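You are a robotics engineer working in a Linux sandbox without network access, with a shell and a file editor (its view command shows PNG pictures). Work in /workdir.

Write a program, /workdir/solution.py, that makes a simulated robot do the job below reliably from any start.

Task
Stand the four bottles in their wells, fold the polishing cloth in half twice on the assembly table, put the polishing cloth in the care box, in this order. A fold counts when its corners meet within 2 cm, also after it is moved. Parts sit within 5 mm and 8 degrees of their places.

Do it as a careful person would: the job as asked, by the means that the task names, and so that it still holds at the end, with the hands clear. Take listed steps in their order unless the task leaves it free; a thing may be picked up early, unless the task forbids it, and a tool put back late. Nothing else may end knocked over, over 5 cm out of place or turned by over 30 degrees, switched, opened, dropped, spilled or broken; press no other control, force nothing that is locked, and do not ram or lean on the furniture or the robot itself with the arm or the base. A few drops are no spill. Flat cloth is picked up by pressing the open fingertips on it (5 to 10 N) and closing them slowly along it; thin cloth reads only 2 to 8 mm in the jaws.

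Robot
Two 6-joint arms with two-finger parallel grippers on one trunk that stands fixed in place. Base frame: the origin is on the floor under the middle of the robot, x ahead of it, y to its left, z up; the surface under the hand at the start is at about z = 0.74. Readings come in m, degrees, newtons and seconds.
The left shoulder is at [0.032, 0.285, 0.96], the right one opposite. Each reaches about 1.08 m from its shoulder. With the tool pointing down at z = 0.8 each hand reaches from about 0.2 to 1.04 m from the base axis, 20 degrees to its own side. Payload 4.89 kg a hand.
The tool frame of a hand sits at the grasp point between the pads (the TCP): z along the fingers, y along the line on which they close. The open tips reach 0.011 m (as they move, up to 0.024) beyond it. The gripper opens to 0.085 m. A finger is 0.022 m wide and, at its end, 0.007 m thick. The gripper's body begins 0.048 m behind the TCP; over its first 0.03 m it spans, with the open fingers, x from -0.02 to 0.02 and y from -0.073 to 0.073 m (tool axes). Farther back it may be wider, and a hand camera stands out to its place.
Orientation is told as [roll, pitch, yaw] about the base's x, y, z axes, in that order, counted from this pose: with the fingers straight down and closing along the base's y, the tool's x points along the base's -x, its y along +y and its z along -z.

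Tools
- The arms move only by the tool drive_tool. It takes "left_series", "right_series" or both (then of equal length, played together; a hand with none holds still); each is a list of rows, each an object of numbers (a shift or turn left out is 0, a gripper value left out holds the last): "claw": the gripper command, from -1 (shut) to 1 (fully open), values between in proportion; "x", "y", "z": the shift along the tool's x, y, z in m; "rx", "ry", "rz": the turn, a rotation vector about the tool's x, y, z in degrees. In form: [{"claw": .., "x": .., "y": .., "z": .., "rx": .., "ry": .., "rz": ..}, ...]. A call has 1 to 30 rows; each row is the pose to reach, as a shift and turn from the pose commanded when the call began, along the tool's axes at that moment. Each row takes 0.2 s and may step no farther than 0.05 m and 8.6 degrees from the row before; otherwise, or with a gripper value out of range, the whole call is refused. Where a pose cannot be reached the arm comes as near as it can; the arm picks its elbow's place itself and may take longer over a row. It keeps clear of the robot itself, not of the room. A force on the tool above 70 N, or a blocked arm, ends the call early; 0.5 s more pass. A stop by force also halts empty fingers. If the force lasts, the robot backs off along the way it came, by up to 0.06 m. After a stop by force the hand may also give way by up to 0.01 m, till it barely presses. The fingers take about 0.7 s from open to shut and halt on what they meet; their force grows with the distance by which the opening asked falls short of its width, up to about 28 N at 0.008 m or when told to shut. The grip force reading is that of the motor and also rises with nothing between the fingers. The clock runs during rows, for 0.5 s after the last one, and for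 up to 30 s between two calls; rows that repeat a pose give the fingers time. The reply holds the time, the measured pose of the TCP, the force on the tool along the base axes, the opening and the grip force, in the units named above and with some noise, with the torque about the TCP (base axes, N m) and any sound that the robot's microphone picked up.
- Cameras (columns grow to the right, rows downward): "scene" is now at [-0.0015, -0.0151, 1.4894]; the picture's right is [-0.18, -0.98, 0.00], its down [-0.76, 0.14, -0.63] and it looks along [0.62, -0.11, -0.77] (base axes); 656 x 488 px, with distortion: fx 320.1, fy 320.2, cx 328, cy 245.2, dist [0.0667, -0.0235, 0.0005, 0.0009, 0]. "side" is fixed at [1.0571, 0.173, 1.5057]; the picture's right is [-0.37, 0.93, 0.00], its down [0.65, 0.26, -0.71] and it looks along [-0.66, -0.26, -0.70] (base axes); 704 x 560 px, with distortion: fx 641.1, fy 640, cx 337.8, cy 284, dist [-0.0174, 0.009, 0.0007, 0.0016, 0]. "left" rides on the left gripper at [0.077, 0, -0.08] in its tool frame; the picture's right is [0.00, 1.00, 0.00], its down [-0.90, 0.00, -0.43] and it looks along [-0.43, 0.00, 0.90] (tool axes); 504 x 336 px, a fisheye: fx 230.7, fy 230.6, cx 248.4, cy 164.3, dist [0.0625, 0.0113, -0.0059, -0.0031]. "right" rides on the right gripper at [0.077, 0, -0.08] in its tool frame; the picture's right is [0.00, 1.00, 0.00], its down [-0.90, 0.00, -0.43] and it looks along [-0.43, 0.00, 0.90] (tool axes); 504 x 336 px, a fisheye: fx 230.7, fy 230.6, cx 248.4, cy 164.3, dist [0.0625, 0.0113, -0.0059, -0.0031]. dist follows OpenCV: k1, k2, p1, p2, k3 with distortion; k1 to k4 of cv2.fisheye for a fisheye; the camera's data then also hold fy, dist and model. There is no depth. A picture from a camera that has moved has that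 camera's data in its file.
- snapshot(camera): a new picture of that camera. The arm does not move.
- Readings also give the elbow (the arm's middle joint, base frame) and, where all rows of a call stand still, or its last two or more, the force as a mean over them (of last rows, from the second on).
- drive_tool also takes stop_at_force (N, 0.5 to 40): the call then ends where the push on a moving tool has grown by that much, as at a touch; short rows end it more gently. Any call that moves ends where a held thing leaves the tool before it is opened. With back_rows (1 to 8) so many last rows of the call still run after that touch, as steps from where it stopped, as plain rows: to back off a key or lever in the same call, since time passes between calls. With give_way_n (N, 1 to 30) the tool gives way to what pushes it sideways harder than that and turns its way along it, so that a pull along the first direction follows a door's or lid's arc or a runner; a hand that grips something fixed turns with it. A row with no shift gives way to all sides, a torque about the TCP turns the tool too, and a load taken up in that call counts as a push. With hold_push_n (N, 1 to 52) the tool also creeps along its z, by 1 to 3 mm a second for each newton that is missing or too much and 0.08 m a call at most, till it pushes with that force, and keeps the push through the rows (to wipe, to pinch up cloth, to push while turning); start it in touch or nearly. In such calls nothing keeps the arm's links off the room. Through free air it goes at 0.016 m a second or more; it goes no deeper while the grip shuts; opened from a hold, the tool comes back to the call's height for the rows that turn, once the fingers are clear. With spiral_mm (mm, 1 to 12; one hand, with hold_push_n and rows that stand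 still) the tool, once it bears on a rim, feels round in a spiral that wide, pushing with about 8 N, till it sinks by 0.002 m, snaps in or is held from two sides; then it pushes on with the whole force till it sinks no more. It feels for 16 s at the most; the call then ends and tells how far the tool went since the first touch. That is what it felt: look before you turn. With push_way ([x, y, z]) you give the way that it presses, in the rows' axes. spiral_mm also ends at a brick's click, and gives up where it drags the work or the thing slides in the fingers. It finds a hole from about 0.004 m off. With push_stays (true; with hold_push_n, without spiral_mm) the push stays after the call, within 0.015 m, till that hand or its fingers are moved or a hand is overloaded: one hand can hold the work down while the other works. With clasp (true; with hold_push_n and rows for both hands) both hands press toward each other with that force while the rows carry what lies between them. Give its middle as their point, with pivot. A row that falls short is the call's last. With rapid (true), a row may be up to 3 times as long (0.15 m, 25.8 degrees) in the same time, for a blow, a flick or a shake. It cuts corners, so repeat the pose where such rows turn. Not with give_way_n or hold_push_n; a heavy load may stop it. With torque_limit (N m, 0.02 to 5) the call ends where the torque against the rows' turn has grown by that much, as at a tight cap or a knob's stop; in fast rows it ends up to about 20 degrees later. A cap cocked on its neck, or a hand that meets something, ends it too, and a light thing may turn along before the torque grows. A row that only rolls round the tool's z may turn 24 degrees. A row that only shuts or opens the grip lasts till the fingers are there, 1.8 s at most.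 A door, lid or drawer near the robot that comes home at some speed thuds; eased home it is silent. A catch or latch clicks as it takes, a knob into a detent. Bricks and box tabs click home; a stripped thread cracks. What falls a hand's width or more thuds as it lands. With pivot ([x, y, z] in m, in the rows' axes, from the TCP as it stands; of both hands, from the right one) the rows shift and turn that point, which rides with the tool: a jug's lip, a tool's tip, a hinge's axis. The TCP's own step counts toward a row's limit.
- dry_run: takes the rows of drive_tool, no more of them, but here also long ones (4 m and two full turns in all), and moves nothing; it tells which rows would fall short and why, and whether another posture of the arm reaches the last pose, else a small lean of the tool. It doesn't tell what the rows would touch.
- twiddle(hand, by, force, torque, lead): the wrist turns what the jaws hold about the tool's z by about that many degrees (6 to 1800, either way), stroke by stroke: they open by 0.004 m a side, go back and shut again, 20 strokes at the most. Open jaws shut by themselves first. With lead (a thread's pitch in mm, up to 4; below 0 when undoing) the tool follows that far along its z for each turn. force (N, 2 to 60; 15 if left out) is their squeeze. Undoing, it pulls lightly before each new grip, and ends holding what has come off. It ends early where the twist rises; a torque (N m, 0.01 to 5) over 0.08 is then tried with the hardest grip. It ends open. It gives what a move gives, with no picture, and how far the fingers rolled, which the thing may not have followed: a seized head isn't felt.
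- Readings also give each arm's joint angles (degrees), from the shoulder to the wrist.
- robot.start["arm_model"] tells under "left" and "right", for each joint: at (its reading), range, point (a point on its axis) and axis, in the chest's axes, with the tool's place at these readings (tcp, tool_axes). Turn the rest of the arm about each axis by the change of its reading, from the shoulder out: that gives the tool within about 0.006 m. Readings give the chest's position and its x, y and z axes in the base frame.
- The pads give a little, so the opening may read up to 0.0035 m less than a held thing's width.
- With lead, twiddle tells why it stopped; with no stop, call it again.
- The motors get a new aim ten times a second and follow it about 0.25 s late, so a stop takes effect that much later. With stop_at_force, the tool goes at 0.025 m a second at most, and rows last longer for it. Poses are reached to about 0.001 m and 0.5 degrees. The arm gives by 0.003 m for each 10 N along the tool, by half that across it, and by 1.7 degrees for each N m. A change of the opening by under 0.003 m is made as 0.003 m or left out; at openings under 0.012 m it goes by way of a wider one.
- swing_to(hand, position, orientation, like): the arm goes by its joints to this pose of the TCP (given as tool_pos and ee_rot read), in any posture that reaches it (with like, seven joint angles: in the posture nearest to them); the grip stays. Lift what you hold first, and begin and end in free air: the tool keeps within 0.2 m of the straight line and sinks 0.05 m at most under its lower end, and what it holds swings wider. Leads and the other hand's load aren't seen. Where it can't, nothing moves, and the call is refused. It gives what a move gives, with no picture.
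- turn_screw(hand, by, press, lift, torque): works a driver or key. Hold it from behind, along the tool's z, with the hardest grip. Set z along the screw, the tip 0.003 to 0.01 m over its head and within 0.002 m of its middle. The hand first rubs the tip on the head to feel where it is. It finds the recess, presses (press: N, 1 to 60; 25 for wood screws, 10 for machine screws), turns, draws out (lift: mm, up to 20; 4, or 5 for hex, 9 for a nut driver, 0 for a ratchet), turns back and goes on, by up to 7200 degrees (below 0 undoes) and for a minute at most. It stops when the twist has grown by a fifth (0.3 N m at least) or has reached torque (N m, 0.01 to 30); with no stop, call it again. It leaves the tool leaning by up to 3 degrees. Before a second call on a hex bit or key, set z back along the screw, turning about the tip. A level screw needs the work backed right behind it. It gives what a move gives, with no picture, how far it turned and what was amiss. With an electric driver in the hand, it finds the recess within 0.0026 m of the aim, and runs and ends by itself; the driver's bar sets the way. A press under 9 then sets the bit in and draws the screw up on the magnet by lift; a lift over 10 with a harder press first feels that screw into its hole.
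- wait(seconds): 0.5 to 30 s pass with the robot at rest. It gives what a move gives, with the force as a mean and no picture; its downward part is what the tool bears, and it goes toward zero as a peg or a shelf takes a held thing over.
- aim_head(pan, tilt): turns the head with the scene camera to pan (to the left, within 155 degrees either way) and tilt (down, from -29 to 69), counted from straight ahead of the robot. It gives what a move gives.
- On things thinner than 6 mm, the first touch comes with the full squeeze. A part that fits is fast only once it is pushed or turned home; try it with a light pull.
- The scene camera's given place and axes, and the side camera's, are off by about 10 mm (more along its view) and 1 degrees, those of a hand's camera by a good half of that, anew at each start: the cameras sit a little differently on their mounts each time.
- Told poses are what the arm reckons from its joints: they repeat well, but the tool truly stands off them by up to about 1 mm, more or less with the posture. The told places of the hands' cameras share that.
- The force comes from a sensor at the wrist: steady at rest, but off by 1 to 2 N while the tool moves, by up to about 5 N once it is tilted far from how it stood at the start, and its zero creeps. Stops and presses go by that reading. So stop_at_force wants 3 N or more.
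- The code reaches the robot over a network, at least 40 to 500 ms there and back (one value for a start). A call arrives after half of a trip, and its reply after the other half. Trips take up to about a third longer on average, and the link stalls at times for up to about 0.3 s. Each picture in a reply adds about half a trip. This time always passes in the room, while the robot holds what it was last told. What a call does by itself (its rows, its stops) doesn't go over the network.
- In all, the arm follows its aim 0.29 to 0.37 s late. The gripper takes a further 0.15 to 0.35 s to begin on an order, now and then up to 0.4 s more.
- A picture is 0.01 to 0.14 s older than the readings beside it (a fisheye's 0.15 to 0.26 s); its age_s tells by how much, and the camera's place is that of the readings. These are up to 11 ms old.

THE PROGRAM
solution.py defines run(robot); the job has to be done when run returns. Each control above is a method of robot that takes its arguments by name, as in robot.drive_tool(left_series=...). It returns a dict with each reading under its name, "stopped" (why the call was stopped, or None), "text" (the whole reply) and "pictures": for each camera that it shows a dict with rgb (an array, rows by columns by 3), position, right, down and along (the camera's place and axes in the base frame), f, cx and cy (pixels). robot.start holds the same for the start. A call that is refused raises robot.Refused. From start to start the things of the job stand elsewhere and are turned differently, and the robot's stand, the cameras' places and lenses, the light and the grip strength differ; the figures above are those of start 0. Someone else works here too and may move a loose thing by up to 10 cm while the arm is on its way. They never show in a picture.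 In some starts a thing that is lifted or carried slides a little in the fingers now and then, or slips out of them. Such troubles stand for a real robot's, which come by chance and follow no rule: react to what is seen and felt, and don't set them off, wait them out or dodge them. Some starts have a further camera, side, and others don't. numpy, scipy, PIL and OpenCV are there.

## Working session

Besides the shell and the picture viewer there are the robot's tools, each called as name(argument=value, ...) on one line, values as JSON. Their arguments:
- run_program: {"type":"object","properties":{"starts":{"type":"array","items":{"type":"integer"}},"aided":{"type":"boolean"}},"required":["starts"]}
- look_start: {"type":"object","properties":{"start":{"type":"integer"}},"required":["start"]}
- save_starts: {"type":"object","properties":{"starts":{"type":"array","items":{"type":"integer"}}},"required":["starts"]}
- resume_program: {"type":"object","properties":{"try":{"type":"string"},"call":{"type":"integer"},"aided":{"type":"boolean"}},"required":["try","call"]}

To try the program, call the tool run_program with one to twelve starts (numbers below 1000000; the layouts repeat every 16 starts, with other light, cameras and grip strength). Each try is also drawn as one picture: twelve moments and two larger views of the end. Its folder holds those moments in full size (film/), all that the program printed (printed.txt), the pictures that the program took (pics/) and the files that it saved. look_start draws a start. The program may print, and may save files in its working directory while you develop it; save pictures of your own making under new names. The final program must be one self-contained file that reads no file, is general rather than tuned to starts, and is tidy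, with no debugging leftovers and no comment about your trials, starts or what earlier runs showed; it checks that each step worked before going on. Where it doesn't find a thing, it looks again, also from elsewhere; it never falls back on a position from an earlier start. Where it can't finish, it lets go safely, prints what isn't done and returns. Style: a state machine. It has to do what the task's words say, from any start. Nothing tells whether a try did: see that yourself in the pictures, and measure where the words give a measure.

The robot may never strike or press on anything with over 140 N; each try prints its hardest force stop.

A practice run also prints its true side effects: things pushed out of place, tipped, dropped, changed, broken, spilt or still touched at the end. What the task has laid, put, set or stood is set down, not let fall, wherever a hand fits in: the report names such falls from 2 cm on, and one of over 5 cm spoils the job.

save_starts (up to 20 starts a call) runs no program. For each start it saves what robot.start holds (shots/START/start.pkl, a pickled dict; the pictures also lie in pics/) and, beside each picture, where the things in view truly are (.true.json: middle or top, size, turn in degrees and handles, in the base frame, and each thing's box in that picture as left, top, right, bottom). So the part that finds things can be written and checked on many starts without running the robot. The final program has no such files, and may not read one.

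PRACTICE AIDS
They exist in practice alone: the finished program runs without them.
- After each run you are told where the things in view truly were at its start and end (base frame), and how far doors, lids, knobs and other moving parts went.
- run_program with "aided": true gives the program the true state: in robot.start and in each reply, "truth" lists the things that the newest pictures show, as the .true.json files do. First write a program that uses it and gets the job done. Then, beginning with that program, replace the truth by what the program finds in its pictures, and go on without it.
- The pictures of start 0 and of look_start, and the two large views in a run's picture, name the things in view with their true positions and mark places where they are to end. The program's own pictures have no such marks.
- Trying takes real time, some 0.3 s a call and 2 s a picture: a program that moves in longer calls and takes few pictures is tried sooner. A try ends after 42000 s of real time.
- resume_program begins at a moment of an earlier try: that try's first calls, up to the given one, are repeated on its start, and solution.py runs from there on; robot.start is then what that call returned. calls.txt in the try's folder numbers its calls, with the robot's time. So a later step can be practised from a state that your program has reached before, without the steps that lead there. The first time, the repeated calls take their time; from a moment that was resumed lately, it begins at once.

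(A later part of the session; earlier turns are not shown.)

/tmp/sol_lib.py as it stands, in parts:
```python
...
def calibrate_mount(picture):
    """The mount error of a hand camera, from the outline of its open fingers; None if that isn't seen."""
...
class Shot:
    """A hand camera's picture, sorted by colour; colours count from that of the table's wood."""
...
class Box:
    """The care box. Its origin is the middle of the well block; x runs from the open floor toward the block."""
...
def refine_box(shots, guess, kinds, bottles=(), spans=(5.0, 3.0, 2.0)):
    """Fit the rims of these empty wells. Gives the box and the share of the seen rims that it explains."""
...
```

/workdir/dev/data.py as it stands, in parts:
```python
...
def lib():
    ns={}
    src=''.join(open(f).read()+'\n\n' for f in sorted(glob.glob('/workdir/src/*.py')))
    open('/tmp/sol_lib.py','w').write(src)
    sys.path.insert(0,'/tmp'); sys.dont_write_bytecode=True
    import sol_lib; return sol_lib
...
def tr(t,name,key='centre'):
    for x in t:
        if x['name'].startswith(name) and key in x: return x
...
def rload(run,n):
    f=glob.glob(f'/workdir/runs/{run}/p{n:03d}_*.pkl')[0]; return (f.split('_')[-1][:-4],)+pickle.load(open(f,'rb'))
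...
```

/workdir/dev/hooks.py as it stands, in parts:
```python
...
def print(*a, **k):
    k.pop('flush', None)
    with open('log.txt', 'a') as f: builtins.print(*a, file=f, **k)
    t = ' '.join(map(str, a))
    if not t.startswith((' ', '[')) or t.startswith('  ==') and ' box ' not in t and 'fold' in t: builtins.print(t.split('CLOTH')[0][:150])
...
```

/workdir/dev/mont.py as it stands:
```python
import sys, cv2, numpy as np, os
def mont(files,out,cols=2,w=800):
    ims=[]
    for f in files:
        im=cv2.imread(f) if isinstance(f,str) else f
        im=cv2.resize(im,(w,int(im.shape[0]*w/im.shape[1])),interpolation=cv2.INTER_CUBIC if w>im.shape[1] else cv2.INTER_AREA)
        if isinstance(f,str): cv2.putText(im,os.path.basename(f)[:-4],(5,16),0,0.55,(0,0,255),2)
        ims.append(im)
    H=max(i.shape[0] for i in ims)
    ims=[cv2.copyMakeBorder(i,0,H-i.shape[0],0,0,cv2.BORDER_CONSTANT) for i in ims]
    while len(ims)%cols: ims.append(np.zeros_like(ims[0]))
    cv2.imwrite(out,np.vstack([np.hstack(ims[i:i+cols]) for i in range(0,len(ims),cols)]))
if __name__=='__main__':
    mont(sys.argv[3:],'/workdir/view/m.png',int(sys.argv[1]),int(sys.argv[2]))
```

View /workdir/view/m.png

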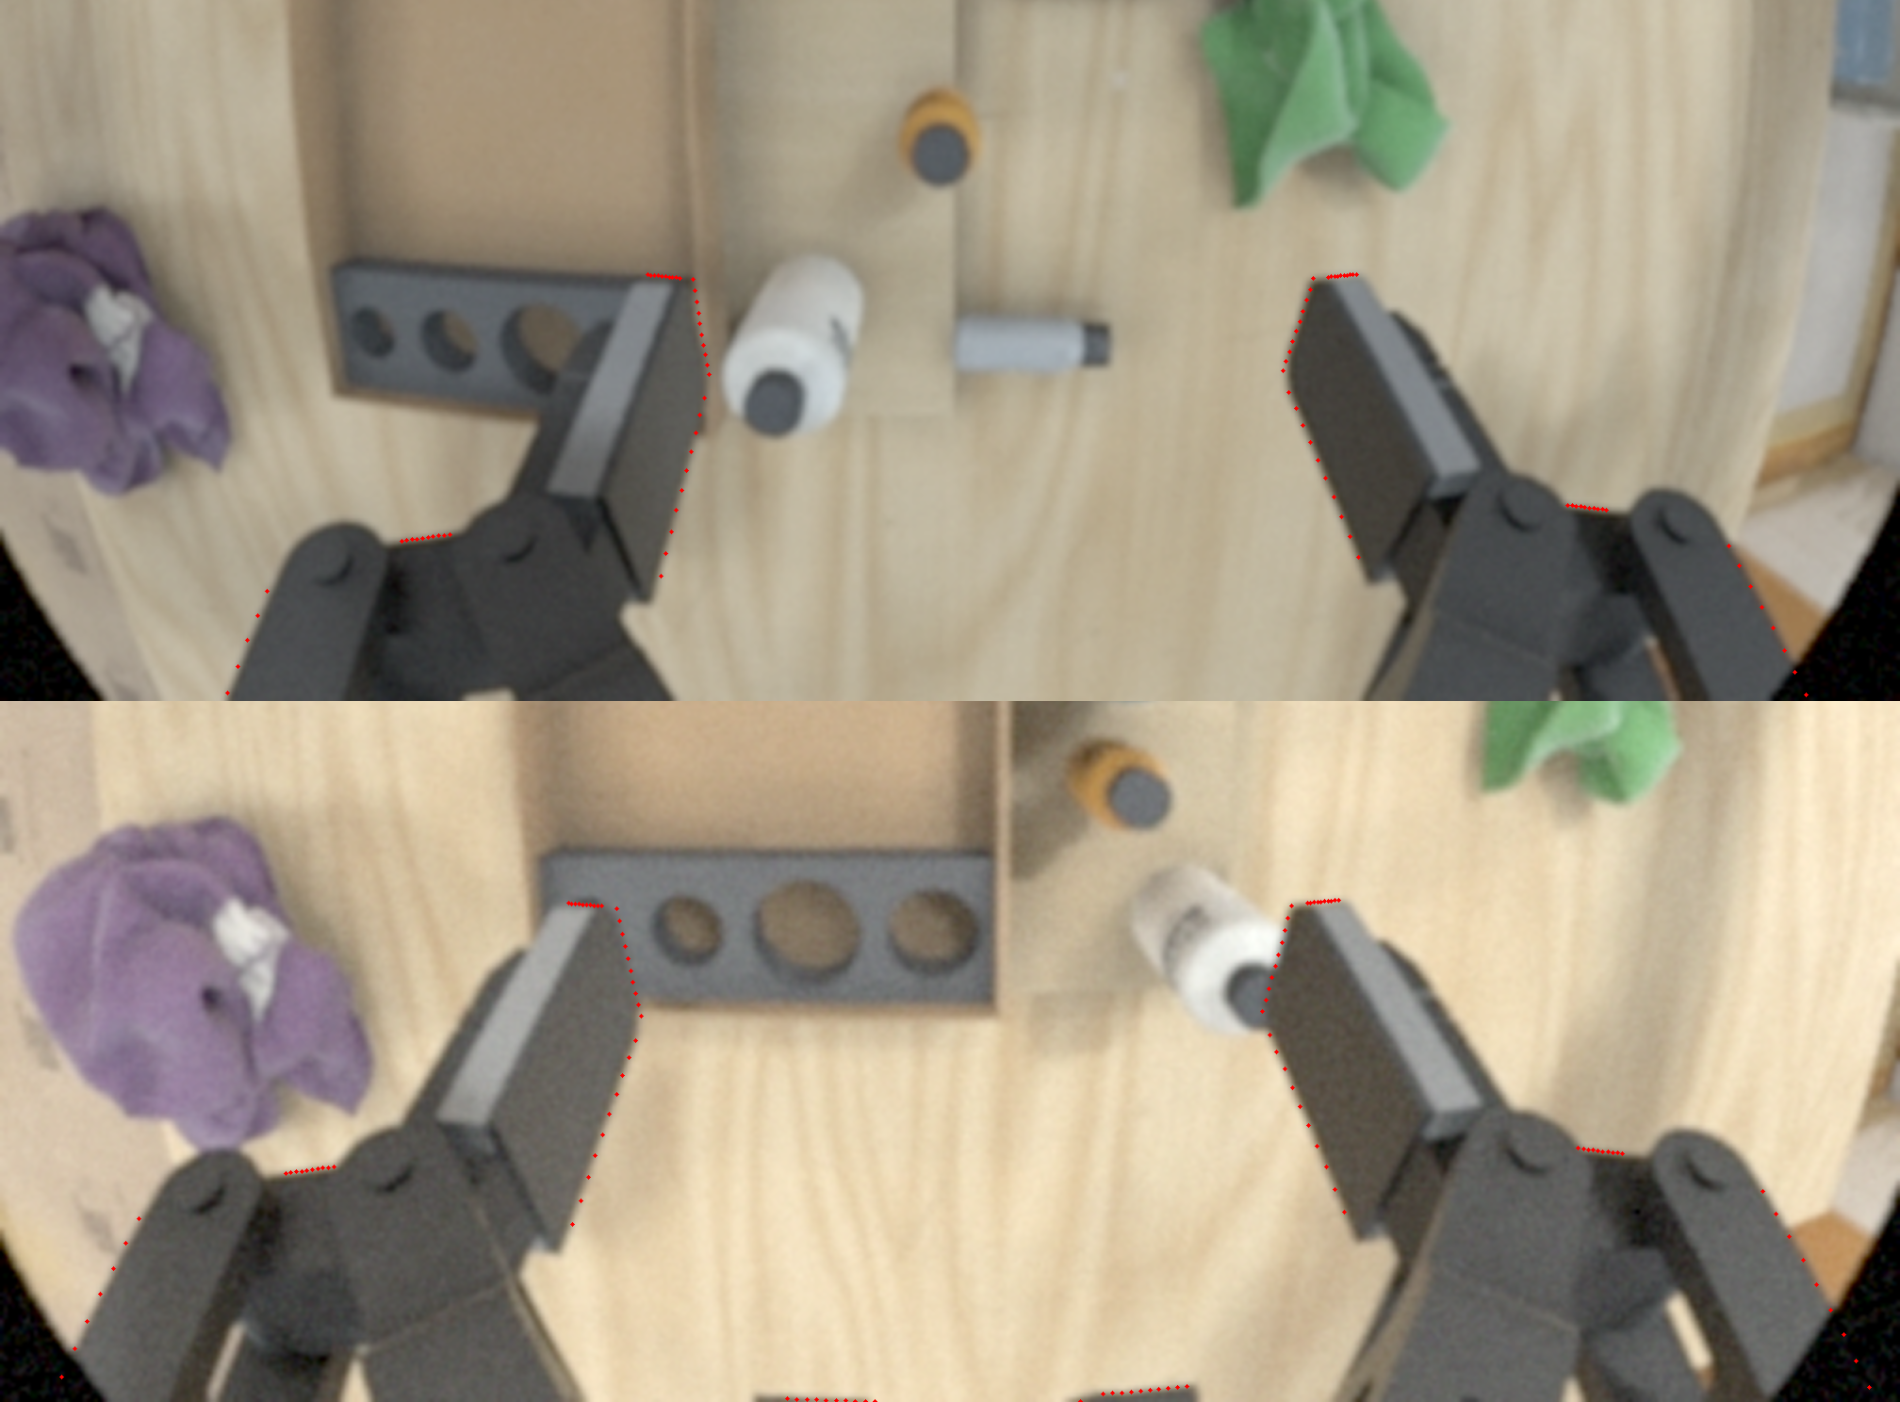

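```bash
cd /workdir; nproc; cat > /tmp/a3.py <<'EOF'
import sys; sys.path.insert(0,'/workdir/dev')
from data import *
from multiprocessing import Pool
S=lib()
def one(run):
    try:
        P=[rload(run,n) for n in range(1,6)]
    except Exception: return None
    R=[x for x in P if x[0]=='right']
    b=tr(R[1][2] or [],'care box','top')
    if not b or len(R)<4: return None
    true=np.array(b['top'][:2])+[0.152,0]; tint=R[-1][5]['right']
    out=[]
    for mode in ('single','max4','med4'):
        p=dict(R[0][1]); st=np.array([x[1]['rgb'] for x in R])
        if mode=='max4': p['rgb']=st.max(0)
        if mode=='med4': p['rgb']=np.median(st,0)
        fix=S.calibrate_mount(p)
        if fix is None: out.append([np.nan]*3); continue
        shots=[S.Shot(x[1],fix,tint,0.085) for x in R[1:]]
        box,share=S.refine_box(shots,S.Box(true,0),S.KINDS,spans=(7,5,3,2))
        out.append([*((box.origin[:2]-true)*1000),box.yaw])
    return run,np.array(out)
runs={}
for d in sorted(glob.glob('runs/0[5-8]*_start*')): runs[d.split('start')[1]]=d.split('/')[-1]
res=[r for r in Pool(4).map(one,list(runs.values())) if r]
for r,o in res:
    if np.nanmax(np.abs(o[:,:2]))>2.2 or np.isnan(o).any(): print(r,o.round(1).ravel())
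A=np.array([o for _,o in res]); print(len(A)); print(np.nanmean(A,0).round(2)); print(np.nanstd(A,0).round(2))
EOF
time python3 /tmp/a3.py
```

```text
2
054_start44 [-2.3 -0.5 -0.3 -1.4 -0.3 -0.2 -1.7 -0.3 -0.2]
071_start41 [-2.4 -1.8 -0.2 -1.  -1.3 -0.  -1.8 -1.6 -0.1]
078_start112 [-3.1  0.8 -0.2 -2.   1.2 -0.1 -2.3  1.1 -0.1]
079_start144 [ 2.5  1.1  0.5 -0.4 -0.9 -0.1 -1.4 -1.4 -0.2]
079_start168 [-2.3 -0.7 -0.2 -0.7 -0.1  0.  -1.2 -0.3 -0.1]
080_start177 [ 8.9  3.7  1.3  1.1 -0.8 -0.   1.1 -0.7  0. ]
64
[[-0.16 -0.42  0.01]
 [ 0.01 -0.37  0.01]
 [-0.23 -0.48 -0.02]]
[[1.55 0.89 0.21]
 [0.84 0.68 0.12]
 [0.89 0.72 0.12]]
real	3m36.261s
user	4m26.526s
sys	1m19.747s
```

```bash
cd /workdir; grep -n "" runs/080_start174/log.txt | cut -c1-300 | sed -n '/find_cloth/,$p' | head -150
```

```text
82:[ 1664 real, t 371.4, call 145, pic 38] find_cloth 
83:[ 1681 real, t 375.8, call 148, pic 40] inspect_cloth 
84:    seen None area 0.0179 CLOTH (631 247 4) (593 149 2) (478 238 4) (680 127 10) open 0.21 top 0.818
85:[ 1698 real, t 380.7, call 151, pic 42] spread_cloth 
86:    pinch call 157 pic 44 l(486 224 24)F(-1.4 -1.1 9.4)w3.3 r(664 133 23)F(-0.8 -0.1 7.5)w2.7 CLOTH (631 247 3) (593 149 2) (476 240 6) (680 129 10) open 0.19 top 0.816
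87:    carry call 158 pic 44 l(371 271 350)F(1.3 -1.5 -0.1)w3.3 r(371 78 349)F(0.1 0.5 -0.9)w2.7 CLOTH (294 67 67) (275 231 90) (370 290 331) (370 62 335) open 0.17 top 1.107
88:      play {'stop_at_force': 3} l(370 305 350)F(1.2 -1.4 -0.3)w3.3 r(371 45 349)F(0.1 1.1 -0.1)w2.7 stopped in row 9 (right hand): the force on the tool changed by as muc
89:    carry call 160 pic 44 l(724 304 31)F(0.4 -1.6 0.0)w3.3 r(724 46 32)F(-0.6 0.9 0.0)w2.7 CLOTH (456 21 3) (462 189 13) (724 323 12) (724 30 19) open 0.65 top 0.792
90:    release call 162 pic 44  CLOTH (455 21 3) (462 190 13) (728 318 19) (757 23 4) open 0.78 top 0.773
91:[ 1913 real, t 405.8, call 162, pic 44] inspect_cloth 
92:    seen ('(457 24) (759 24) (764 306) (441 261)', array([302., 282., 326., 237.])) area 0.0765 CLOTH (455 21 3) (462 190 13) (727 318 17) (757 23 4) open 0.78 top 0.773
93:[ 1933 real, t 408.1, call 165, pic 46] spread_cloth 
94:    pinch call 173 pic 48 l(467 37 27)F(2.6 -2.8 6.6)w5.7 r(747 40 26)F(-3.6 0.2 5.8)w4.8 CLOTH (454 21 14) (466 178 12) (733 311 3) (759 25 15) open 0.71 top 0.772
95:    carry call 175 pic 48 l(371 308 350)F(1.5 -1.5 -0.2)w3.9 r(369 42 349)F(0.7 1.6 -0.4)w3.9 CLOTH (371 325 339) (366 314 60) (382 7 59) (369 23 338) open 0.14 top 1.079
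96:      play {'stop_at_force': 3} l(370 317 350)F(0.0 -4.0 0.0)w3.9 r(369 34 349)F(0.2 3.1 -0.6)w3.9 stopped in row 4 (left hand): the force on the tool changed by as much
97:    carry call 177 pic 48 l(725 308 33)F(0.0 -2.4 1.3)w3.9 r(724 40 31)F(-0.8 1.2 0.2)w3.9 CLOTH (725 325 21) (462 317 9) (472 -2 4) (724 21 20) open 0.80 top 0.769
98:    release call 179 pic 48  CLOTH (781 301 3) (461 316 9) (471 -2 3) (740 30 37) open 0.87 top 0.777
99:[ 2249 real, t 438.4, call 179, pic 48] inspect_cloth 
100:    seen ('(473 0) (750 48) (784 304) (460 320)', array([281., 259., 324., 319.])) area 0.0855 CLOTH (781 301 3) (461 316 9) (471 -2 3) (742 31 38) open 0.87 top 0.778
101:[ 2270 real, t 440.6, call 182, pic 50] smooth_cloth 
102:[ 2429 real, t 454.7, call 188, pic 50] inspect_cloth 
103:    seen ('(514 -18) (825 23) (792 319) (469 299)', array([314., 298., 324., 320.])) area 0.0953 CLOTH (792 318 3) (471 295 9) (512 -20 3) (823 24 3) open 0.98 top 0.754
104:[ 2460 real, t 460.1, call 194, pic 54] first_fold 
105:      play {} l(782 271 201)F(1.7 -1.4 -0.1)w46.5 r(789 64 202)F(-0.3 0.5 -0.3)w46.5 the right hand fell short
106:  == fold0 max 0 CLOTH (792 318 3) (471 295 9) (512 -20 3) (823 24 3) open 0.98 top 0.754
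107:first_fold: the right hand fell short
108:[ 2469 real, t 463.2, call 195, pic 54] recover 
109:[ 2469 real, t 463.2, call 195, pic 54] free_hands 
110:[ 2472 real, t 464.5, call 196, pic 54] find_cloth 
111:[ 2494 real, t 468.4, call 199, pic 56] inspect_cloth 
112:    seen ('(513 -19) (825 23) (792 320) (470 298)', array([315., 299., 324., 320.])) area 0.0954 CLOTH (792 318 3) (471 295 9) (512 -20 3) (823 24 3) open 0.98 top 0.754
113:[ 2515 real, t 473.3, call 202, pic 58] first_fold 
114:      play {} l(783 271 200)F(1.3 -0.8 -0.2)w46.5 r(790 65 203)F(0.2 0.2 -0.5)w46.5 the right hand fell short
115:  == fold0 max 0 CLOTH (792 318 3) (471 295 9) (512 -20 3) (823 24 3) open 0.98 top 0.754
116:first_fold: the right hand fell short
117:[ 2520 real, t 476.4, call 203, pic 58] recover 
118:[ 2520 real, t 476.4, call 203, pic 58] free_hands 
119:[ 2530 real, t 479.4, call 205, pic 58] find_cloth 
120:[ 2551 real, t 483.2, call 208, pic 60] inspect_cloth 
121:    seen ('(514 -18) (825 23) (793 320) (469 299)', array([314., 299., 324., 320.])) area 0.0954 CLOTH (792 318 3) (471 295 9) (512 -20 3) (823 24 3) open 0.98 top 0.754
122:[ 2571 real, t 488.2, call 211, pic 62] first_fold 
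123:      play {} l(782 271 200)F(1.6 -0.6 0.2)w46.5 r(791 65 202)F(-0.4 1.2 0.1)w46.5 the right hand fell short
124:  == fold0 max 0 CLOTH (792 318 3) (471 295 9) (512 -20 3) (823 24 3) open 0.98 top 0.754
125:first_fold: the right hand fell short
126:[ 2579 real, t 491.5, call 212, pic 62] recover 
127:[ 2579 real, t 491.5, call 212, pic 62] free_hands 
128:[ 2589 real, t 494.4, call 214, pic 62] find_cloth 
129:[ 2605 real, t 498.3, call 217, pic 64] inspect_cloth 
130:    seen ('(514 -18) (825 23) (792 320) (469 298)', array([314., 299., 324., 319.])) area 0.0952 CLOTH (792 318 3) (471 295 9) (512 -20 3) (823 24 3) open 0.98 top 0.754
131:[ 2618 real, t 503.2, call 220, pic 66] smooth_cloth 
132:[ 2672 real, t 514.6, call 225, pic 66] inspect_cloth 
133:    seen ('(525 -16) (840 29) (793 348) (477 297)', array([319., 323., 321., 317.])) area 0.0990 CLOTH (794 346 3) (478 294 9) (523 -18 3) (839 29 3) open 1.00 top 0.749
134:[ 2685 real, t 517.7, call 228, pic 68] first_fold 
135:  == fold0 max 0 CLOTH (794 346 3) (478 294 9) (523 -18 3) (839 29 3) open 1.00 top 0.749
136:    lower []
137:[ 2685 real, t 517.7, call 228, pic 68] spread_cloth 
138:    pinch call 235 pic 70 l(783 332 24)F(0.7 -1.5 6.5)w4.5 r(824 40 26)F(-0.4 0.6 6.0)w5.1 CLOTH (786 336 3) (479 291 9) (536 -24 4) (839 31 10) open 0.95 top 0.752
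139:    carry call 236 pic 70 l(370 307 351)F(1.2 -1.8 -0.2)w3.6 r(370 43 352)F(-0.4 0.2 -1.0)w4.8 CLOTH (370 312 330) (374 319 48) (379 11 46) (370 26 333) open 0.18 top 1.079
140:      play {'stop_at_force': 3} l(370 325 351)F(0.7 -2.9 -0.1)w3.6 r(370 24 352)F(-0.2 1.5 -0.8)w4.8 stopped in row 5 (right hand): the force on the tool changed by as muc
141:    carry call 238 pic 70 l(725 308 32)F(0.5 -2.0 0.5)w3.6 r(724 41 32)F(0.0 0.8 0.0)w4.8 CLOTH (725 313 11) (439 322 3) (450 5 3) (724 24 14) open 0.85 top 0.769
142:    release call 240 pic 70  CLOTH (747 311 3) (438 321 3) (435 1 3) (746 10 3) open 0.96 top 0.752
143:[ 2871 real, t 545.1, call 240, pic 70] inspect_cloth 
144:    seen ('(436 2) (746 12) (748 312) (439 324)', array([310., 300., 309., 322.])) area 0.0935 CLOTH (747 311 3) (438 321 3) (435 1 3) (746 10 3) open 0.96 top 0.752
145:[ 2882 real, t 547.4, call 243, pic 72] smooth_cloth 
146:[ 2935 real, t 558.4, call 248, pic 72] inspect_cloth 
147:    seen ('(452 -0) (771 -2) (772 320) (456 319)', array([319., 322., 316., 320.])) area 0.0983 CLOTH (771 319 3) (453 319 3) (451 -2 3) (768 -1 3) open 1.00 top 0.747
148:[ 2949 real, t 562.1, call 251, pic 74] first_fold 
149:    pinch call 257 pic 76 l(750 276 27)F(-2.0 -0.9 10.6)w3.9 r(745 45 25)F(-0.3 1.8 8.8)w6.0 CLOTH (745 311 20) (472 314 3) (473 -7 4) (760 5 12) open 0.93 top 0.772
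150:    carry call 258 pic 76 l(612 278 140)F(1.0 -1.8 0.2)w3.3 r(604 47 140)F(0.2 0.0 -0.6)w5.7 CLOTH (614 313 140) (472 314 3) (473 -7 4) (628 12 138) open 0.58 top 0.883
151:    carry call 261 pic 78 l(499 277 33)F(1.7 -2.8 0.9)w2.7 r(500 43 33)F(0.2 1.6 -0.6)w5.7 CLOTH (503 311 37) (474 312 3) (473 -7 3) (523 9 43) open 0.53 top 0.783
152:  == fold1 c0-c1 [10. -3. 16.] c3-c2 [ 0. 11. 13.] max 11 CLOTH (480 309 19) (470 312 3) (472 -7 4) (472 4 17) open 0.53 top 0.761
153:    lower [array([472., 317.]), array([473.,  -7.])]
154:[ 3139 real, t 586.1, call 263, pic 78] inspect_cloth 
155:    seen ('(474 -6) (631 -14) (632 307) (473 316)', array([158., 320., 159., 322.])) area 0.0517 CLOTH (480 309 19) (470 312 3) (472 -7 4) (472 4 17) open 0.53 top 0.761
156:[ 3152 real, t 588.7, call 266, pic 80] second_fold 
157:    pinch call 272 pic 81 l(530 14 29)F(0.4 3.0 15.1)w9.9 CLOTH (476 295 18) (465 297 3) (486 -15 8) (483 -1 37) open 0.50 top 0.777
158:    carry call 273 pic 81 l(532 148 142)F(0.8 -1.9 0.0)w7.5 CLOTH (475 290 18) (465 292 3) (486 111 130) (492 130 155) open 0.30 top 0.895
159:    carry call 275 pic 82 l(526 270 44)F(1.2 -1.8 -0.3)w7.2 CLOTH (475 290 18) (465 292 3) (480 232 48) (485 265 63) open 0.26 top 0.811
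160:  == fold2 c2-c1 [-2. -8. 17.] c3-c1 [ 4.  3. 11.] c0-c1 [ 9. -2.  6.] max 13 CLOTH (474 290 9) (465 292 3) (463 284 20) (469 295 14) open 0.28 top 0.778
161:    lower [array([466., 297.])]
162:[ 3402 real, t 616.2, call 277, pic 82] inspect_cloth 
163:    seen ('(452 132) (630 150) (621 305) (463 293)', array([179., 155., 159., 161.])) area 0.0269 CLOTH (474 290 9) (465 292 3) (463 284 20) (469 295 14) open 0.28 top 0.778
164:[ 3425 real, t 620.8, call 280, pic 84] check_box 
165:[ 3454 real, t 629.2, call 283, pic 85] stow_cloth 
166:    pinch call 288 pic 86 r(545 158 30)F(0.6 4.2 12.6)w14.7 CLOTH (474 272 9) (465 274 3) (463 266 20) (469 277 14) open 0.25 top 0.783
167:    carry call 289 pic 86 r(488 -313 84)F(0.1 1.0 0.2)w12.9 CLOTH (419 -235 24) (411 -241 19) (397 -230 32) (412 -224 28) open 0.21 top 0.836
168:    carry call 290 pic 86 r(488 -324 66)F(0.4 0.7 0.3)w12.9 CLOTH (419 -235 24) (411 -241 19) (398 -231 32) (412 -225 28) open 0.23 top 0.815
169:  ==  c2-c1 [-14.   9.  11.] c3-c1 [ 0. 16.  8.] c0-c1 [8. 5. 5.] max 22 CLOTH (419 -235 24) (411 -240 19) (397 -231 30) (411 -224 27) open 0.29 top 0.788
170:[ 3763 real, t 651.4, call 292, pic 86] square_cloth 
171:      sq r(557 -285 237)F(0.1 0.2 0.2)w85.2 CLOTH (419 -235 24) (411 -240 19) (397 -231 30) (411 -224 27) open 0.29 top 0.788 [0.49, -0.302, 0.769] [0.485, -0.285, 0.756]
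172:    rect [179. 185.] area 0.0289 outside -0.0112 True
173:  == box c2-c1 [-14.   9.  11.] c3-c1 [ 0. 16.  8.] c0-c1 [8. 5. 5.] max 22 CLOTH (419 -235 24) (411 -240 19) (397 -231 30) (411 -224 27) open 0.29 top 0.788
174:      sq r(435 -252 90)F(-0.2 0.2 -0.3)w0.0 CLOTH (419 -235 24) (411 -240 19) (397 -231 30) (411 -224 27) open 0.29 top 0.788 [0.49, -0.302, 0.769] [0.485, -0.285, 0.756]
175:      sq r(436 -199 56)F(0.5 -0.5 0.6)w0.0 CLOTH (425 -184 21) (416 -188 19) (402 -176 31) (420 -175 28) open 0.30 top 0.787 [0.478, -0.267, 0.768] [0.485, -0.285, 0.756]
176:      sq r(435 -199 91)F(0.5 0.5 0.2)w0.0 CLOTH (425 -185 24) (416 -188 19) (403 -176 31) (420 -176 28) open 0.30 top 0.787 [0.478, -0.268, 0.769] [0.485, -0.285, 0.756]
177:[ 3853 real, t 661.4, call 297, pic 87] check_result 
178:    rect [185. 180.] area 0.0295 outside -0.0027 True
179:  == box c2-c1 [-13.  12.  12.] c3-c1 [ 4. 12.  9.] c0-c1 [9. 3. 5.] max 24 CLOTH (425 -185 24) (416 -188 19) (403 -176 31) (420 -176 28) open 0.30 top 0.787
180:[ 3866 real, t 664.0, call 299, pic 88] finish 
181:[ 3866 real, t 664.0, call 299, pic 88] free_hands 
182:Done.
```

```bash
cd /workdir; cat > /tmp/a4.py <<'EOF'
import glob,re,collections
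C=collections.Counter()
for f in sorted(glob.glob('runs/0[6-8]*_start*/log.txt')):
    L=open(f).read().split('\n'); cur=None
    for l in L:
        if l.startswith('['):
            if cur and cur[1]:
                C[len(cur[1])]+=1
                if len(cur[1])>1: print(f.split('/')[1],cur[0],cur[1], cur[2][-60:])
            cur=[l.split()[-1],[],''] if 'insert_bottle' in l else None
        elif cur is not None:
            m=re.search(r"stop_at_force': 5\} r\((.*?)\)",l)
            if m: cur[1].append(m[1])
            if 'hold pic' in l: cur[2]=l
print(C)
EOF
python3 /tmp/a4.py; sed -n '/take_bottle filler/,/find_cloth/p' runs/080_start174/log.txt | cut -c1-220
```

```text
072_start51 filler ['788 -470 100', '788 -470 74'] g m1.00  w 0.0284 ('err', array([-0.2, -1.6, -0.3]), 0, 0.1)
072_start53 sealer ['586 -402 111', '586 -402 85'] g m0.81  w 0.0399 ('err', array([-0.5, -0.9, -1.6]), 0, 0.1)
072_start56 polish ['686 -470 100', '685 -470 74'] g m0.98  w 0.0332 ('err', array([-1.1, -0.3,  0. ]), 0, 0.1)
072_start59 cleaner ['636 -262 129', '636 -262 103'] g m0.29  w 0.0492 ('err', array([-0.5, -0.5,  0.1]), 0, 0.4)
072_start61 polish ['587 -522 99', '587 -522 73'] g m0.93  w 0.0334 ('err', array([-0.2, -0.7, -1.4]), 1, 0.5)
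076_start110 polish ['637 -322 103', '637 -322 77'] 97  w 0.0331 d0.0 ('err', array([-1.1, -2.3,  3.2]), 0, 0.2)
076_start97 filler ['737 -570 100', '737 -570 74'] 00  w 0.0289 d0.0 ('err', array([-0.1,  0. ,  1. ]), 0, 0.1)
080_start174 polish ['637 -321 100', '637 -320 74'] 68  w 0.0333 d0.0 ('err', array([-1.2, -1.8,  0.6]), 0, 0.1)
080_start174 filler ['637 -371 100', '638 -372 101', '640 -371 102', '641 -369 102', '641 -367 102', '642 -365 102'] 00  w 0.0288 d0.0 ('err', array([ 0.3, -1.9,  0.6]), 0, 0.2)
080_start177 cleaner ['736 -459 131', '739 -459 131', '740 -458 131', '740 -456 131', '741 -454 131', '742 -452 131'] 06  w 0.0484 d0.0 ('err', array([-0.4,  0.2,  1. ]), 0, 0.2)
080_start177 cleaner ['736 -459 131', '737 -461 103'] 12  w 0.0484 d0.0 ('err', array([-0.3,  0.1,  1.1]), 0, 0.4)
080_start177 sealer ['736 -400 113', '737 -399 87'] 07  w 0.0400 d0.0 ('err', array([ 0.2, -0.1,  0.4]), 0, 0.2)
080_start177 filler ['737 -566 101', '737 -566 74'] m0.71  w 0.0288 d0.0 ('err', array([0.5, 0.7, 0.3]), 0, 0.1)
080_start178 sealer ['786 -203 113', '786 -203 87'] 83  w 0.0403 d0.0 ('err', array([-0.7, -1.8, -0.2]), 0, 0.3)
Counter({1: 134, 2: 12, 6: 2})
[  910 real, t 203.4, call 74, pic 23] take_bottle filler
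      play {'stop_at_force': 5} r(487 10 28)F(-0.8 0.9 1.8)w50.7 
    hold pic 25 found-planned [ 1.2 -0.  -0.8] 0.0 deg m0.97  w 0.0285 d0.0 ('err', array([-0.6,  0. , -2.2]), 90, 90.0)
[  969 real, t 218.5, call 81, pic 25] set_bottle_down filler
    hold pic 26 found-planned [ 1.1 -0.  -0.8] 0.0 deg m0.99  w 0.0285 d0.0 ('err', array([ 1.4, -0.4, -0.4]), 0, 0.0)
      play {'stop_at_force': 3} r(485 23 55)F(0.3 1.6 0.9)w28.5 stopped in row 12 (right hand): the force on the tool changed by as mu
[ 1037 real, t 234.2, call 87, pic 26] choose_bottle filler
    filler slant 0 merit 0.041 w 0.050 [0.5   0.025 0.798] [-0.  0. 90.]
[ 1037 real, t 234.2, call 87, pic 26] take_bottle filler
      play {'stop_at_force': 5} r(500 24 58)F(0.0 0.5 0.3)w50.1 
    hold pic 28 found-planned [-0.4  0.  -1.9] 2.9 deg m1.00  w 0.0288 d0.0 ('err', array([-0.7, -2.2,  0.5]), 0, 0.2)
[ 1097 real, t 249.2, call 94, pic 28] insert_bottle filler
    hold pic 29 found-planned [-0.2  0.  -1.8] 2.7 deg m1.00  w 0.0288 d0.0 ('err', array([ 0.3, -1.9,  0.6]), 0, 0.2)
      play {'stop_at_force': 5} r(637 -371 100)F(0.2 0.6 -0.6)w28.8 stopped in row 11 (right hand): the force on the tool changed by as mu
      play {'stop_at_force': 5} r(638 -372 101)F(-1.0 1.2 0.1)w28.8 stopped in row 3 (right hand): the force on the tool changed by as muc
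      play {'stop_at_force': 5} r(640 -371 102)F(-0.2 0.8 0.8)w28.8 stopped in row 3 (right hand): the force on the tool changed by as muc
      play {'stop_at_force': 5} r(641 -369 102)F(-0.2 0.9 1.0)w28.8 stopped in row 3 (right hand): the force on the tool changed by as muc
      play {'stop_at_force': 5} r(641 -367 102)F(0.1 1.2 1.2)w28.8 stopped in row 3 (right hand): the force on the tool changed by as muc
      play {'stop_at_force': 5} r(642 -365 102)F(0.4 0.5 1.6)w28.8 stopped in row 3 (right hand): the force on the tool changed by as muc
insert_bottle: the filler bottle does not go into its well
[ 1310 real, t 290.5, call 117, pic 30] recover 
[ 1310 real, t 290.5, call 117, pic 30] free_hands 
[ 1317 real, t 291.8, call 118, pic 30] put_bottle_back filler
      play {'stop_at_force': 4} r(500 24 58)F(0.8 0.7 0.7)w28.8 stopped in row 13 (right hand): the force on the tool changed by as mu
[ 1379 real, t 305.6, call 123, pic 30] survey 
   box [ 0.6363 -0.2847  0.    ] -0.2 | cleaner [ 0.6355 -0.2608  0.8178] t0 m0.79 | sealer [ 0.6363 -0.2024  0.8149] t0 m0.86 | polish [ 0.6369 -0.3171  0.8077] t0 m0.70 | filler [0.5005 0.0262 0.7793] t0 m0.78
[ 1438 real, t 314.9, call 129, pic 33] choose_bottle filler
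    filler slant 0 merit 0.041 w 0.050 [0.5005 0.0262 0.7963] [ 0.  0. 90.]
[ 1438 real, t 314.9, call 129, pic 33] take_bottle filler
      play {'stop_at_force': 5} r(501 25 57)F(0.1 0.9 0.0)w50.1 
    hold pic 35 found-planned [ 0.5  0.  -3.3] 2.7 deg m1.00  w 0.0288 d0.0 ('err', array([-0.5, -1.1, -1.6]), 0, 0.4)
[ 1553 real, t 347.6, call 136, pic 35] insert_bottle filler
    hold pic 36 found-planned [ 0.8  0.  -3.3] 2.5 deg m1.00  w 0.0288 d0.0 ('err', array([ 0.4, -0.4, -1.9]), 0, 0.3)
      play {'stop_at_force': 5} r(637 -370 73)F(0.7 0.1 1.3)w28.8 stopped in row 15 (right hand): the force on the tool changed by as mu
[ 1661 real, t 371.4, call 144, pic 37] check_well 
     m0.69
[ 1664 real, t 371.4, call 145, pic 38] choose_bottle filler
[ 1664 real, t 371.4, call 145, pic 38] find_cloth 
```

```bash
cd /workdir; sed -n 1,60p src/70_plan.py; cat > /tmp/a5.py <<'EOF'
import glob,re
for f in sorted(glob.glob('runs/07[6-9]*_start*/log.txt')+glob.glob('runs/08*_start*/log.txt')):
    L=open(f).read().split('\n'); hist=''; pin=''; seen=''; car=''
    for l in L:
        if l.startswith('['):
            n=l.split(']')[1].split()[0]
            hist+={'spread_cloth':'S','smooth_cloth':'m','drag_cloth':'D'}.get(n,'')
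        elif l.strip().startswith('seen'): seen=re.sub(r'.*array\(\[(.*?)\]\).*',r'\1',l)[:24].replace('.,','')
        elif l.strip().startswith('pinch'): pin=' '.join(re.findall(r'w(\d+\.\d)',l))
        elif l.strip().startswith('carry'): car=' '.join(re.findall(r'w(\d+\.\d)',l))
        elif '== fold1' in l and 'max 0' not in l: print(f.split('/')[1].ljust(13),hist.ljust(7),seen,'|',pin,'|',car,'|',l.split('fold1')[1].split('CLOTH')[0])
EOF
python3 /tmp/a5.py
```

```text
# ---------------------------------------------------------------- planning around things

CRUISE = 0.94
# How far a bottle may slide in the fingers before it leaves them.
MOST_SLIDE = 0.035


def to_tool(bottle, pose):
    return bottle.moved(pose[1].T, -pose[1].T @ pose[0])


def from_tool(held, pose):
    return held.moved(pose[1], pose[0])


def slid(held, distance):
    return held.moved(np.eye(3), -distance * held.axis)


def pose_for(held, frame, foot):
    """The tool pose, in this frame, that puts a held bottle's foot at that place."""
    return foot - frame @ held.foot, frame


def within_reach(arm, position, frame):
    """This pose or, if the arm doesn't reach it, the nearest one at its height that it does, if there is any."""
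    out = unit((position - arm.base) * [1, 1, 0])
    spots = (position + shift * out for shift in sorted(np.arange(-25, 16) * 0.02, key=abs))
    return next((spot for spot in spots if arm.reaches(spot, frame, spare=0.02)), position), frame


def clearance(room, arm, pose, width, skip=None, load=None, cloth=True):
    """The least room that the hand, the wrist and a held bottle have in this pose."""
    position, frame = pose
    fingers = position + finger_points(round(width, 3)) @ frame.T
    body = np.vstack([position + HAND_BODY @ frame.T, arm.links(position, frame)])
    gaps = [room.distance(fingers, skip).min(), room.distance(body, skip).min() - 0.002,
            fingers[:, 2].min() - TABLE + 0.006, body[:, 2].min() - TABLE - 0.004]
    if cloth:
        gaps += [room.over(room.cloth, fingers).min(), room.over(room.cloth, body).min() + 0.012]
    if load is not None:
        points = from_tool(load, pose).place(np.vstack([load.kind.body[::3], load.kind.cap[::3]]))
        points = np.vstack([points, points - 0.6 * MOST_SLIDE * UP])
        gaps += [room.distance(points, skip).min(), room.over(room.cloth, points).min(), points[:, 2].min() - TABLE]
    return min(gaps)


def route(room, arm, start, goal, width, load=None, gap=0.018):
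    """Waypoints (up, across, down) that keep clear of things; None if there are none.

    A bottle is carried as low as can be. An empty hand crosses above any bottle, wherever that may be put."""
    skip = None if load is None else load.kind
    low = min(start[0][2], goal[0][2])
    heights = np.arange(low, max(1.1, low + 0.01), 0.02)
    for height in heights if load is not None else sorted(heights, key=lambda z: (z < CRUISE - 0.02, abs(z - CRUISE))):
        a, b = [(at(p, max(p[2], height)), frame) for p, frame in (start, goal)]
        way, rows = between(arm, a, b, 0.025, 12.0)
        poses = [way(s) for s in np.linspace(0, 1, rows + 1)]
        if all(arm.reaches(*pose, spare=0.003) for pose in poses[1:]) and \
                all(clearance(room, arm, pose, width, skip, load) > gap for pose in poses[::-1]):
076_start100  S       308 318 317 318. | 3.9 4.4 | 3.9 3.9 |  c2-c1 [2. 2. 7.] c3-c0 [-4. 14. 14.] max 15 
076_start105  SSDS    312 317 314 322. | 6.8 8.0 | 4.8 4.8 |  c0-c1 [-6.  2. 10.] c3-c2 [-8.  5.  9.] max 9 
076_start106  S       306 319 317 319. | 5.5 4.4 | 4.0 4.0 |  c2-c1 [-1.  5.  6.] c3-c0 [-5. 10.  9.] max 11 
076_start108  S       308 312 314 318. | 4.3 6.1 | 4.0 4.0 |  c2-c1 [4. 4. 7.] c3-c0 [-3. 13. 15.] max 13 
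076_start110  S       305 317 314 320. | 5.6 5.2 | 4.4 4.4 |  c2-c1 [ 3. -2.  6.] c3-c0 [-6. 13. 13.] max 14 
076_start111  S       305 319 312 318. | 4.7 5.9 | 4.3 4.0 |  c2-c1 [5. 2. 7.] c3-c0 [-2. 14. 13.] max 14 
076_start48   S       305 320 315 318. | 7.6 6.3 | 4.3 4.3 |  c2-c1 [0. 4. 8.] c3-c0 [-6. 11. 10.] max 13 
076_start50   S       305 313 314 319. | 4.8 6.9 | 4.4 4.4 |  c2-c1 [3. 4. 8.] c3-c0 [-7. 12.  9.] max 14 
076_start54   SSDSSDSS 304 307 315 324. | 7.0 3.1 | 6.2 2.7 |  c1-c0 [ 4.  8. 15.] c2-c3 [-14.  19.   4.] max 24 
076_start56   S       309 316 313 316. | 5.7 6.1 | 3.6 4.0 |  c2-c1 [-8.  3.  6.] c3-c0 [-10.  14.  14.] max 17 
076_start59   S       307 317 315 318. | 5.7 6.9 | 4.8 4.5 |  c2-c1 [2. 3. 6.] c3-c0 [-9. 14.  9.] max 17 
076_start97   S       307 315 313 319. | 4.4 4.8 | 4.4 4.1 |  c2-c1 [-1.  1.  8.] c3-c0 [-6. 11. 10.] max 13 
077_start112  SSS     312 305 305 319. | 5.3 7.9 | 4.0 4.3 |  c1-c2 [ 3.  5. 11.] c0-c3 [-7. 13.  7.] max 15 
077_start118  SSSSS   311 307 312 318. | 6.5 6.5 | 5.7 4.2 |  c1-c2 [10.  9. 12.] c0-c3 [-17.  17.   4.] max 24 
077_start120  SSSSSS  294 308 309 320. | 5.1 6.0 | 3.9 4.5 |  c1-c2 [6. 9. 8.] c0-c3 [-10.  10.   4.] max 14 
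078_start112  SSmSm   322 323 318 317. | 5.0 4.3 | 4.0 4.3 |  c1-c2 [4. 7. 7.] c0-c3 [-18.  15.   2.] max 23 
078_start114  SSmSm   321 317 317 315. | 5.8 6.5 | 4.0 4.3 |  c1-c2 [7. 7. 8.] c0-c3 [-16.  15.   5.] max 22 
078_start117  SSSmSm  321 320 319 321. | 5.6 5.9 | 4.3 5.0 |  c1-c2 [ 3.  9. 10.] c0-c3 [-15.  12.   5.] max 19 
078_start120  SSmSm   321 319 321 320. | 11.1 5.7 | 4.5 4.5 |  c1-c2 [-8.  3. 10.] c0-c3 [-9.  7.  5.] max 11 
078_start128  SSmmSm  312 316 316 315. | 4.8 4.8 | 4.5 4.5 |  c0-c1 [-9. -4.  6.] c3-c2 [-4. 10. 11.] max 11 
078_start133  SSmSm   320 319 321 320. | 6.1 7.2 | 4.7 4.3 |  c1-c2 [1. 4. 6.] c0-c3 [-11.  11.   5.] max 16 
078_start136  SSmSm   320 321 320 321. | 5.2 4.8 | 4.4 3.6 |  c1-c2 [ 9.  1. 13.] c0-c3 [ 0. 13. 12.] max 13 
079_start144  SSm     321 318 317 322. | 10.4 4.3 | 5.2 4.1 |  c1-c2 [-9. -4.  3.] c0-c3 [-7.  3.  8.] max 10 
079_start144  SSmDSDSSDSSSm 317 318 320 318. | 4.3 6.9 | 4.1 4.8 |  c0-c3 [ 4. -1.  6.] c1-c2 [-3.  8.  9.] max 9 
079_start146  SSS     319 307 314 322. | 6.5 4.6 | 4.9 4.2 |  c1-c2 [ 2. -3. 18.] c0-c3 [-15.  14.   6.] max 21 
079_start149  SSm     320 321 318 320. | 4.3 4.9 | 4.3 2.9 |  c1-c2 [3. 2. 6.] c0-c3 [-9. 21. 12.] max 23 
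079_start152  SSm     321 322 318 320. | 5.6 8.4 | 5.2 4.8 |  c1-c2 [9. 9. 2.] c0-c3 [90.  7. 13.] max 90 
079_start160  SSm     322 324 317 315. | 6.0 3.3 | 5.1 2.7 |  c1-c2 [-1.  5.  5.] c0-c3 [-14.  18.  10.] max 23 
079_start162  SSm     318 325 319 310. | 5.7 6.8 | 4.9 4.6 |  c2-c1 [-1.  0.  6.] c3-c0 [3. 9. 6.] max 9 
079_start165  SSm     325 319 319 320. | 4.8 4.3 | 3.6 4.1 |  c1-c2 [-1.  0.  6.] c0-c3 [-8.  9. 15.] max 12 
079_start168  SmSmm   320 323 319 317. | 6.7 4.4 | 4.8 4.4 |  c1-c2 [-11.  -1.  14.] c0-c3 [-9.  9.  6.] max 13 
080_start169  S       302 316 311 318. | 4.9 7.2 | 4.3 4.3 |  c2-c1 [ 2.  3. 11.] c3-c0 [-8. 12. 10.] max 14 
080_start170  S       306 316 317 321. | 4.0 5.3 | 4.0 4.0 |  c2-c1 [3. 4. 6.] c3-c0 [-6. 14. 14.] max 15 
080_start171  S       305 317 314 317. | 8.5 4.5 | 6.7 4.5 |  c2-c1 [-8. -3.  5.] c3-c0 [-7. 14. 14.] max 16 
080_start172  S       305 311 316 320. | 4.5 4.5 | 4.5 4.0 |  c2-c1 [ 7.  5. 12.] c3-c0 [-7. 13.  9.] max 15 
080_start173  S       306 317 313 319. | 5.3 4.3 | 4.3 4.0 |  c2-c1 [4. 2. 7.] c3-c0 [-2. 15. 14.] max 15 
080_start174  SSmmSm  319 322 316 320. | 3.9 6.0 | 2.7 5.7 |  c0-c1 [10. -3. 16.] c3-c2 [ 0. 11. 13.] max 11 
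080_start175  S       310 318 315 318. | 4.4 4.4 | 4.0 4.0 |  c2-c1 [0. 2. 6.] c3-c0 [-7. 12.  9.] max 14 
080_start176  S       309 317 313 319. | 5.2 7.2 | 4.4 4.0 |  c2-c1 [0. 2. 5.] c3-c0 [-8. 14.  8.] max 16 
080_start177  Sm      313 308 312 311. | 5.2 5.2 | 4.0 4.0 |  c2-c1 [4. 2. 9.] c3-c0 [-13.  11.   9.] max 17 
080_start178  S       304 316 311 318. | 6.4 4.5 | 4.5 3.9 |  c2-c1 [-2.  4.  5.] c3-c0 [-9. 12.  7.] max 15 
080_start179  S       309 317 314 321. | 4.6 4.6 | 3.8 3.8 |  c2-c1 [-1.  3.  6.] c3-c0 [-8. 12.  9.] max 14 
080_start180  S       306 318 319 321. | 7.6 5.0 | 4.3 4.3 |  c2-c1 [0. 5. 6.] c3-c0 [-8. 14. 13.] max 16 
```

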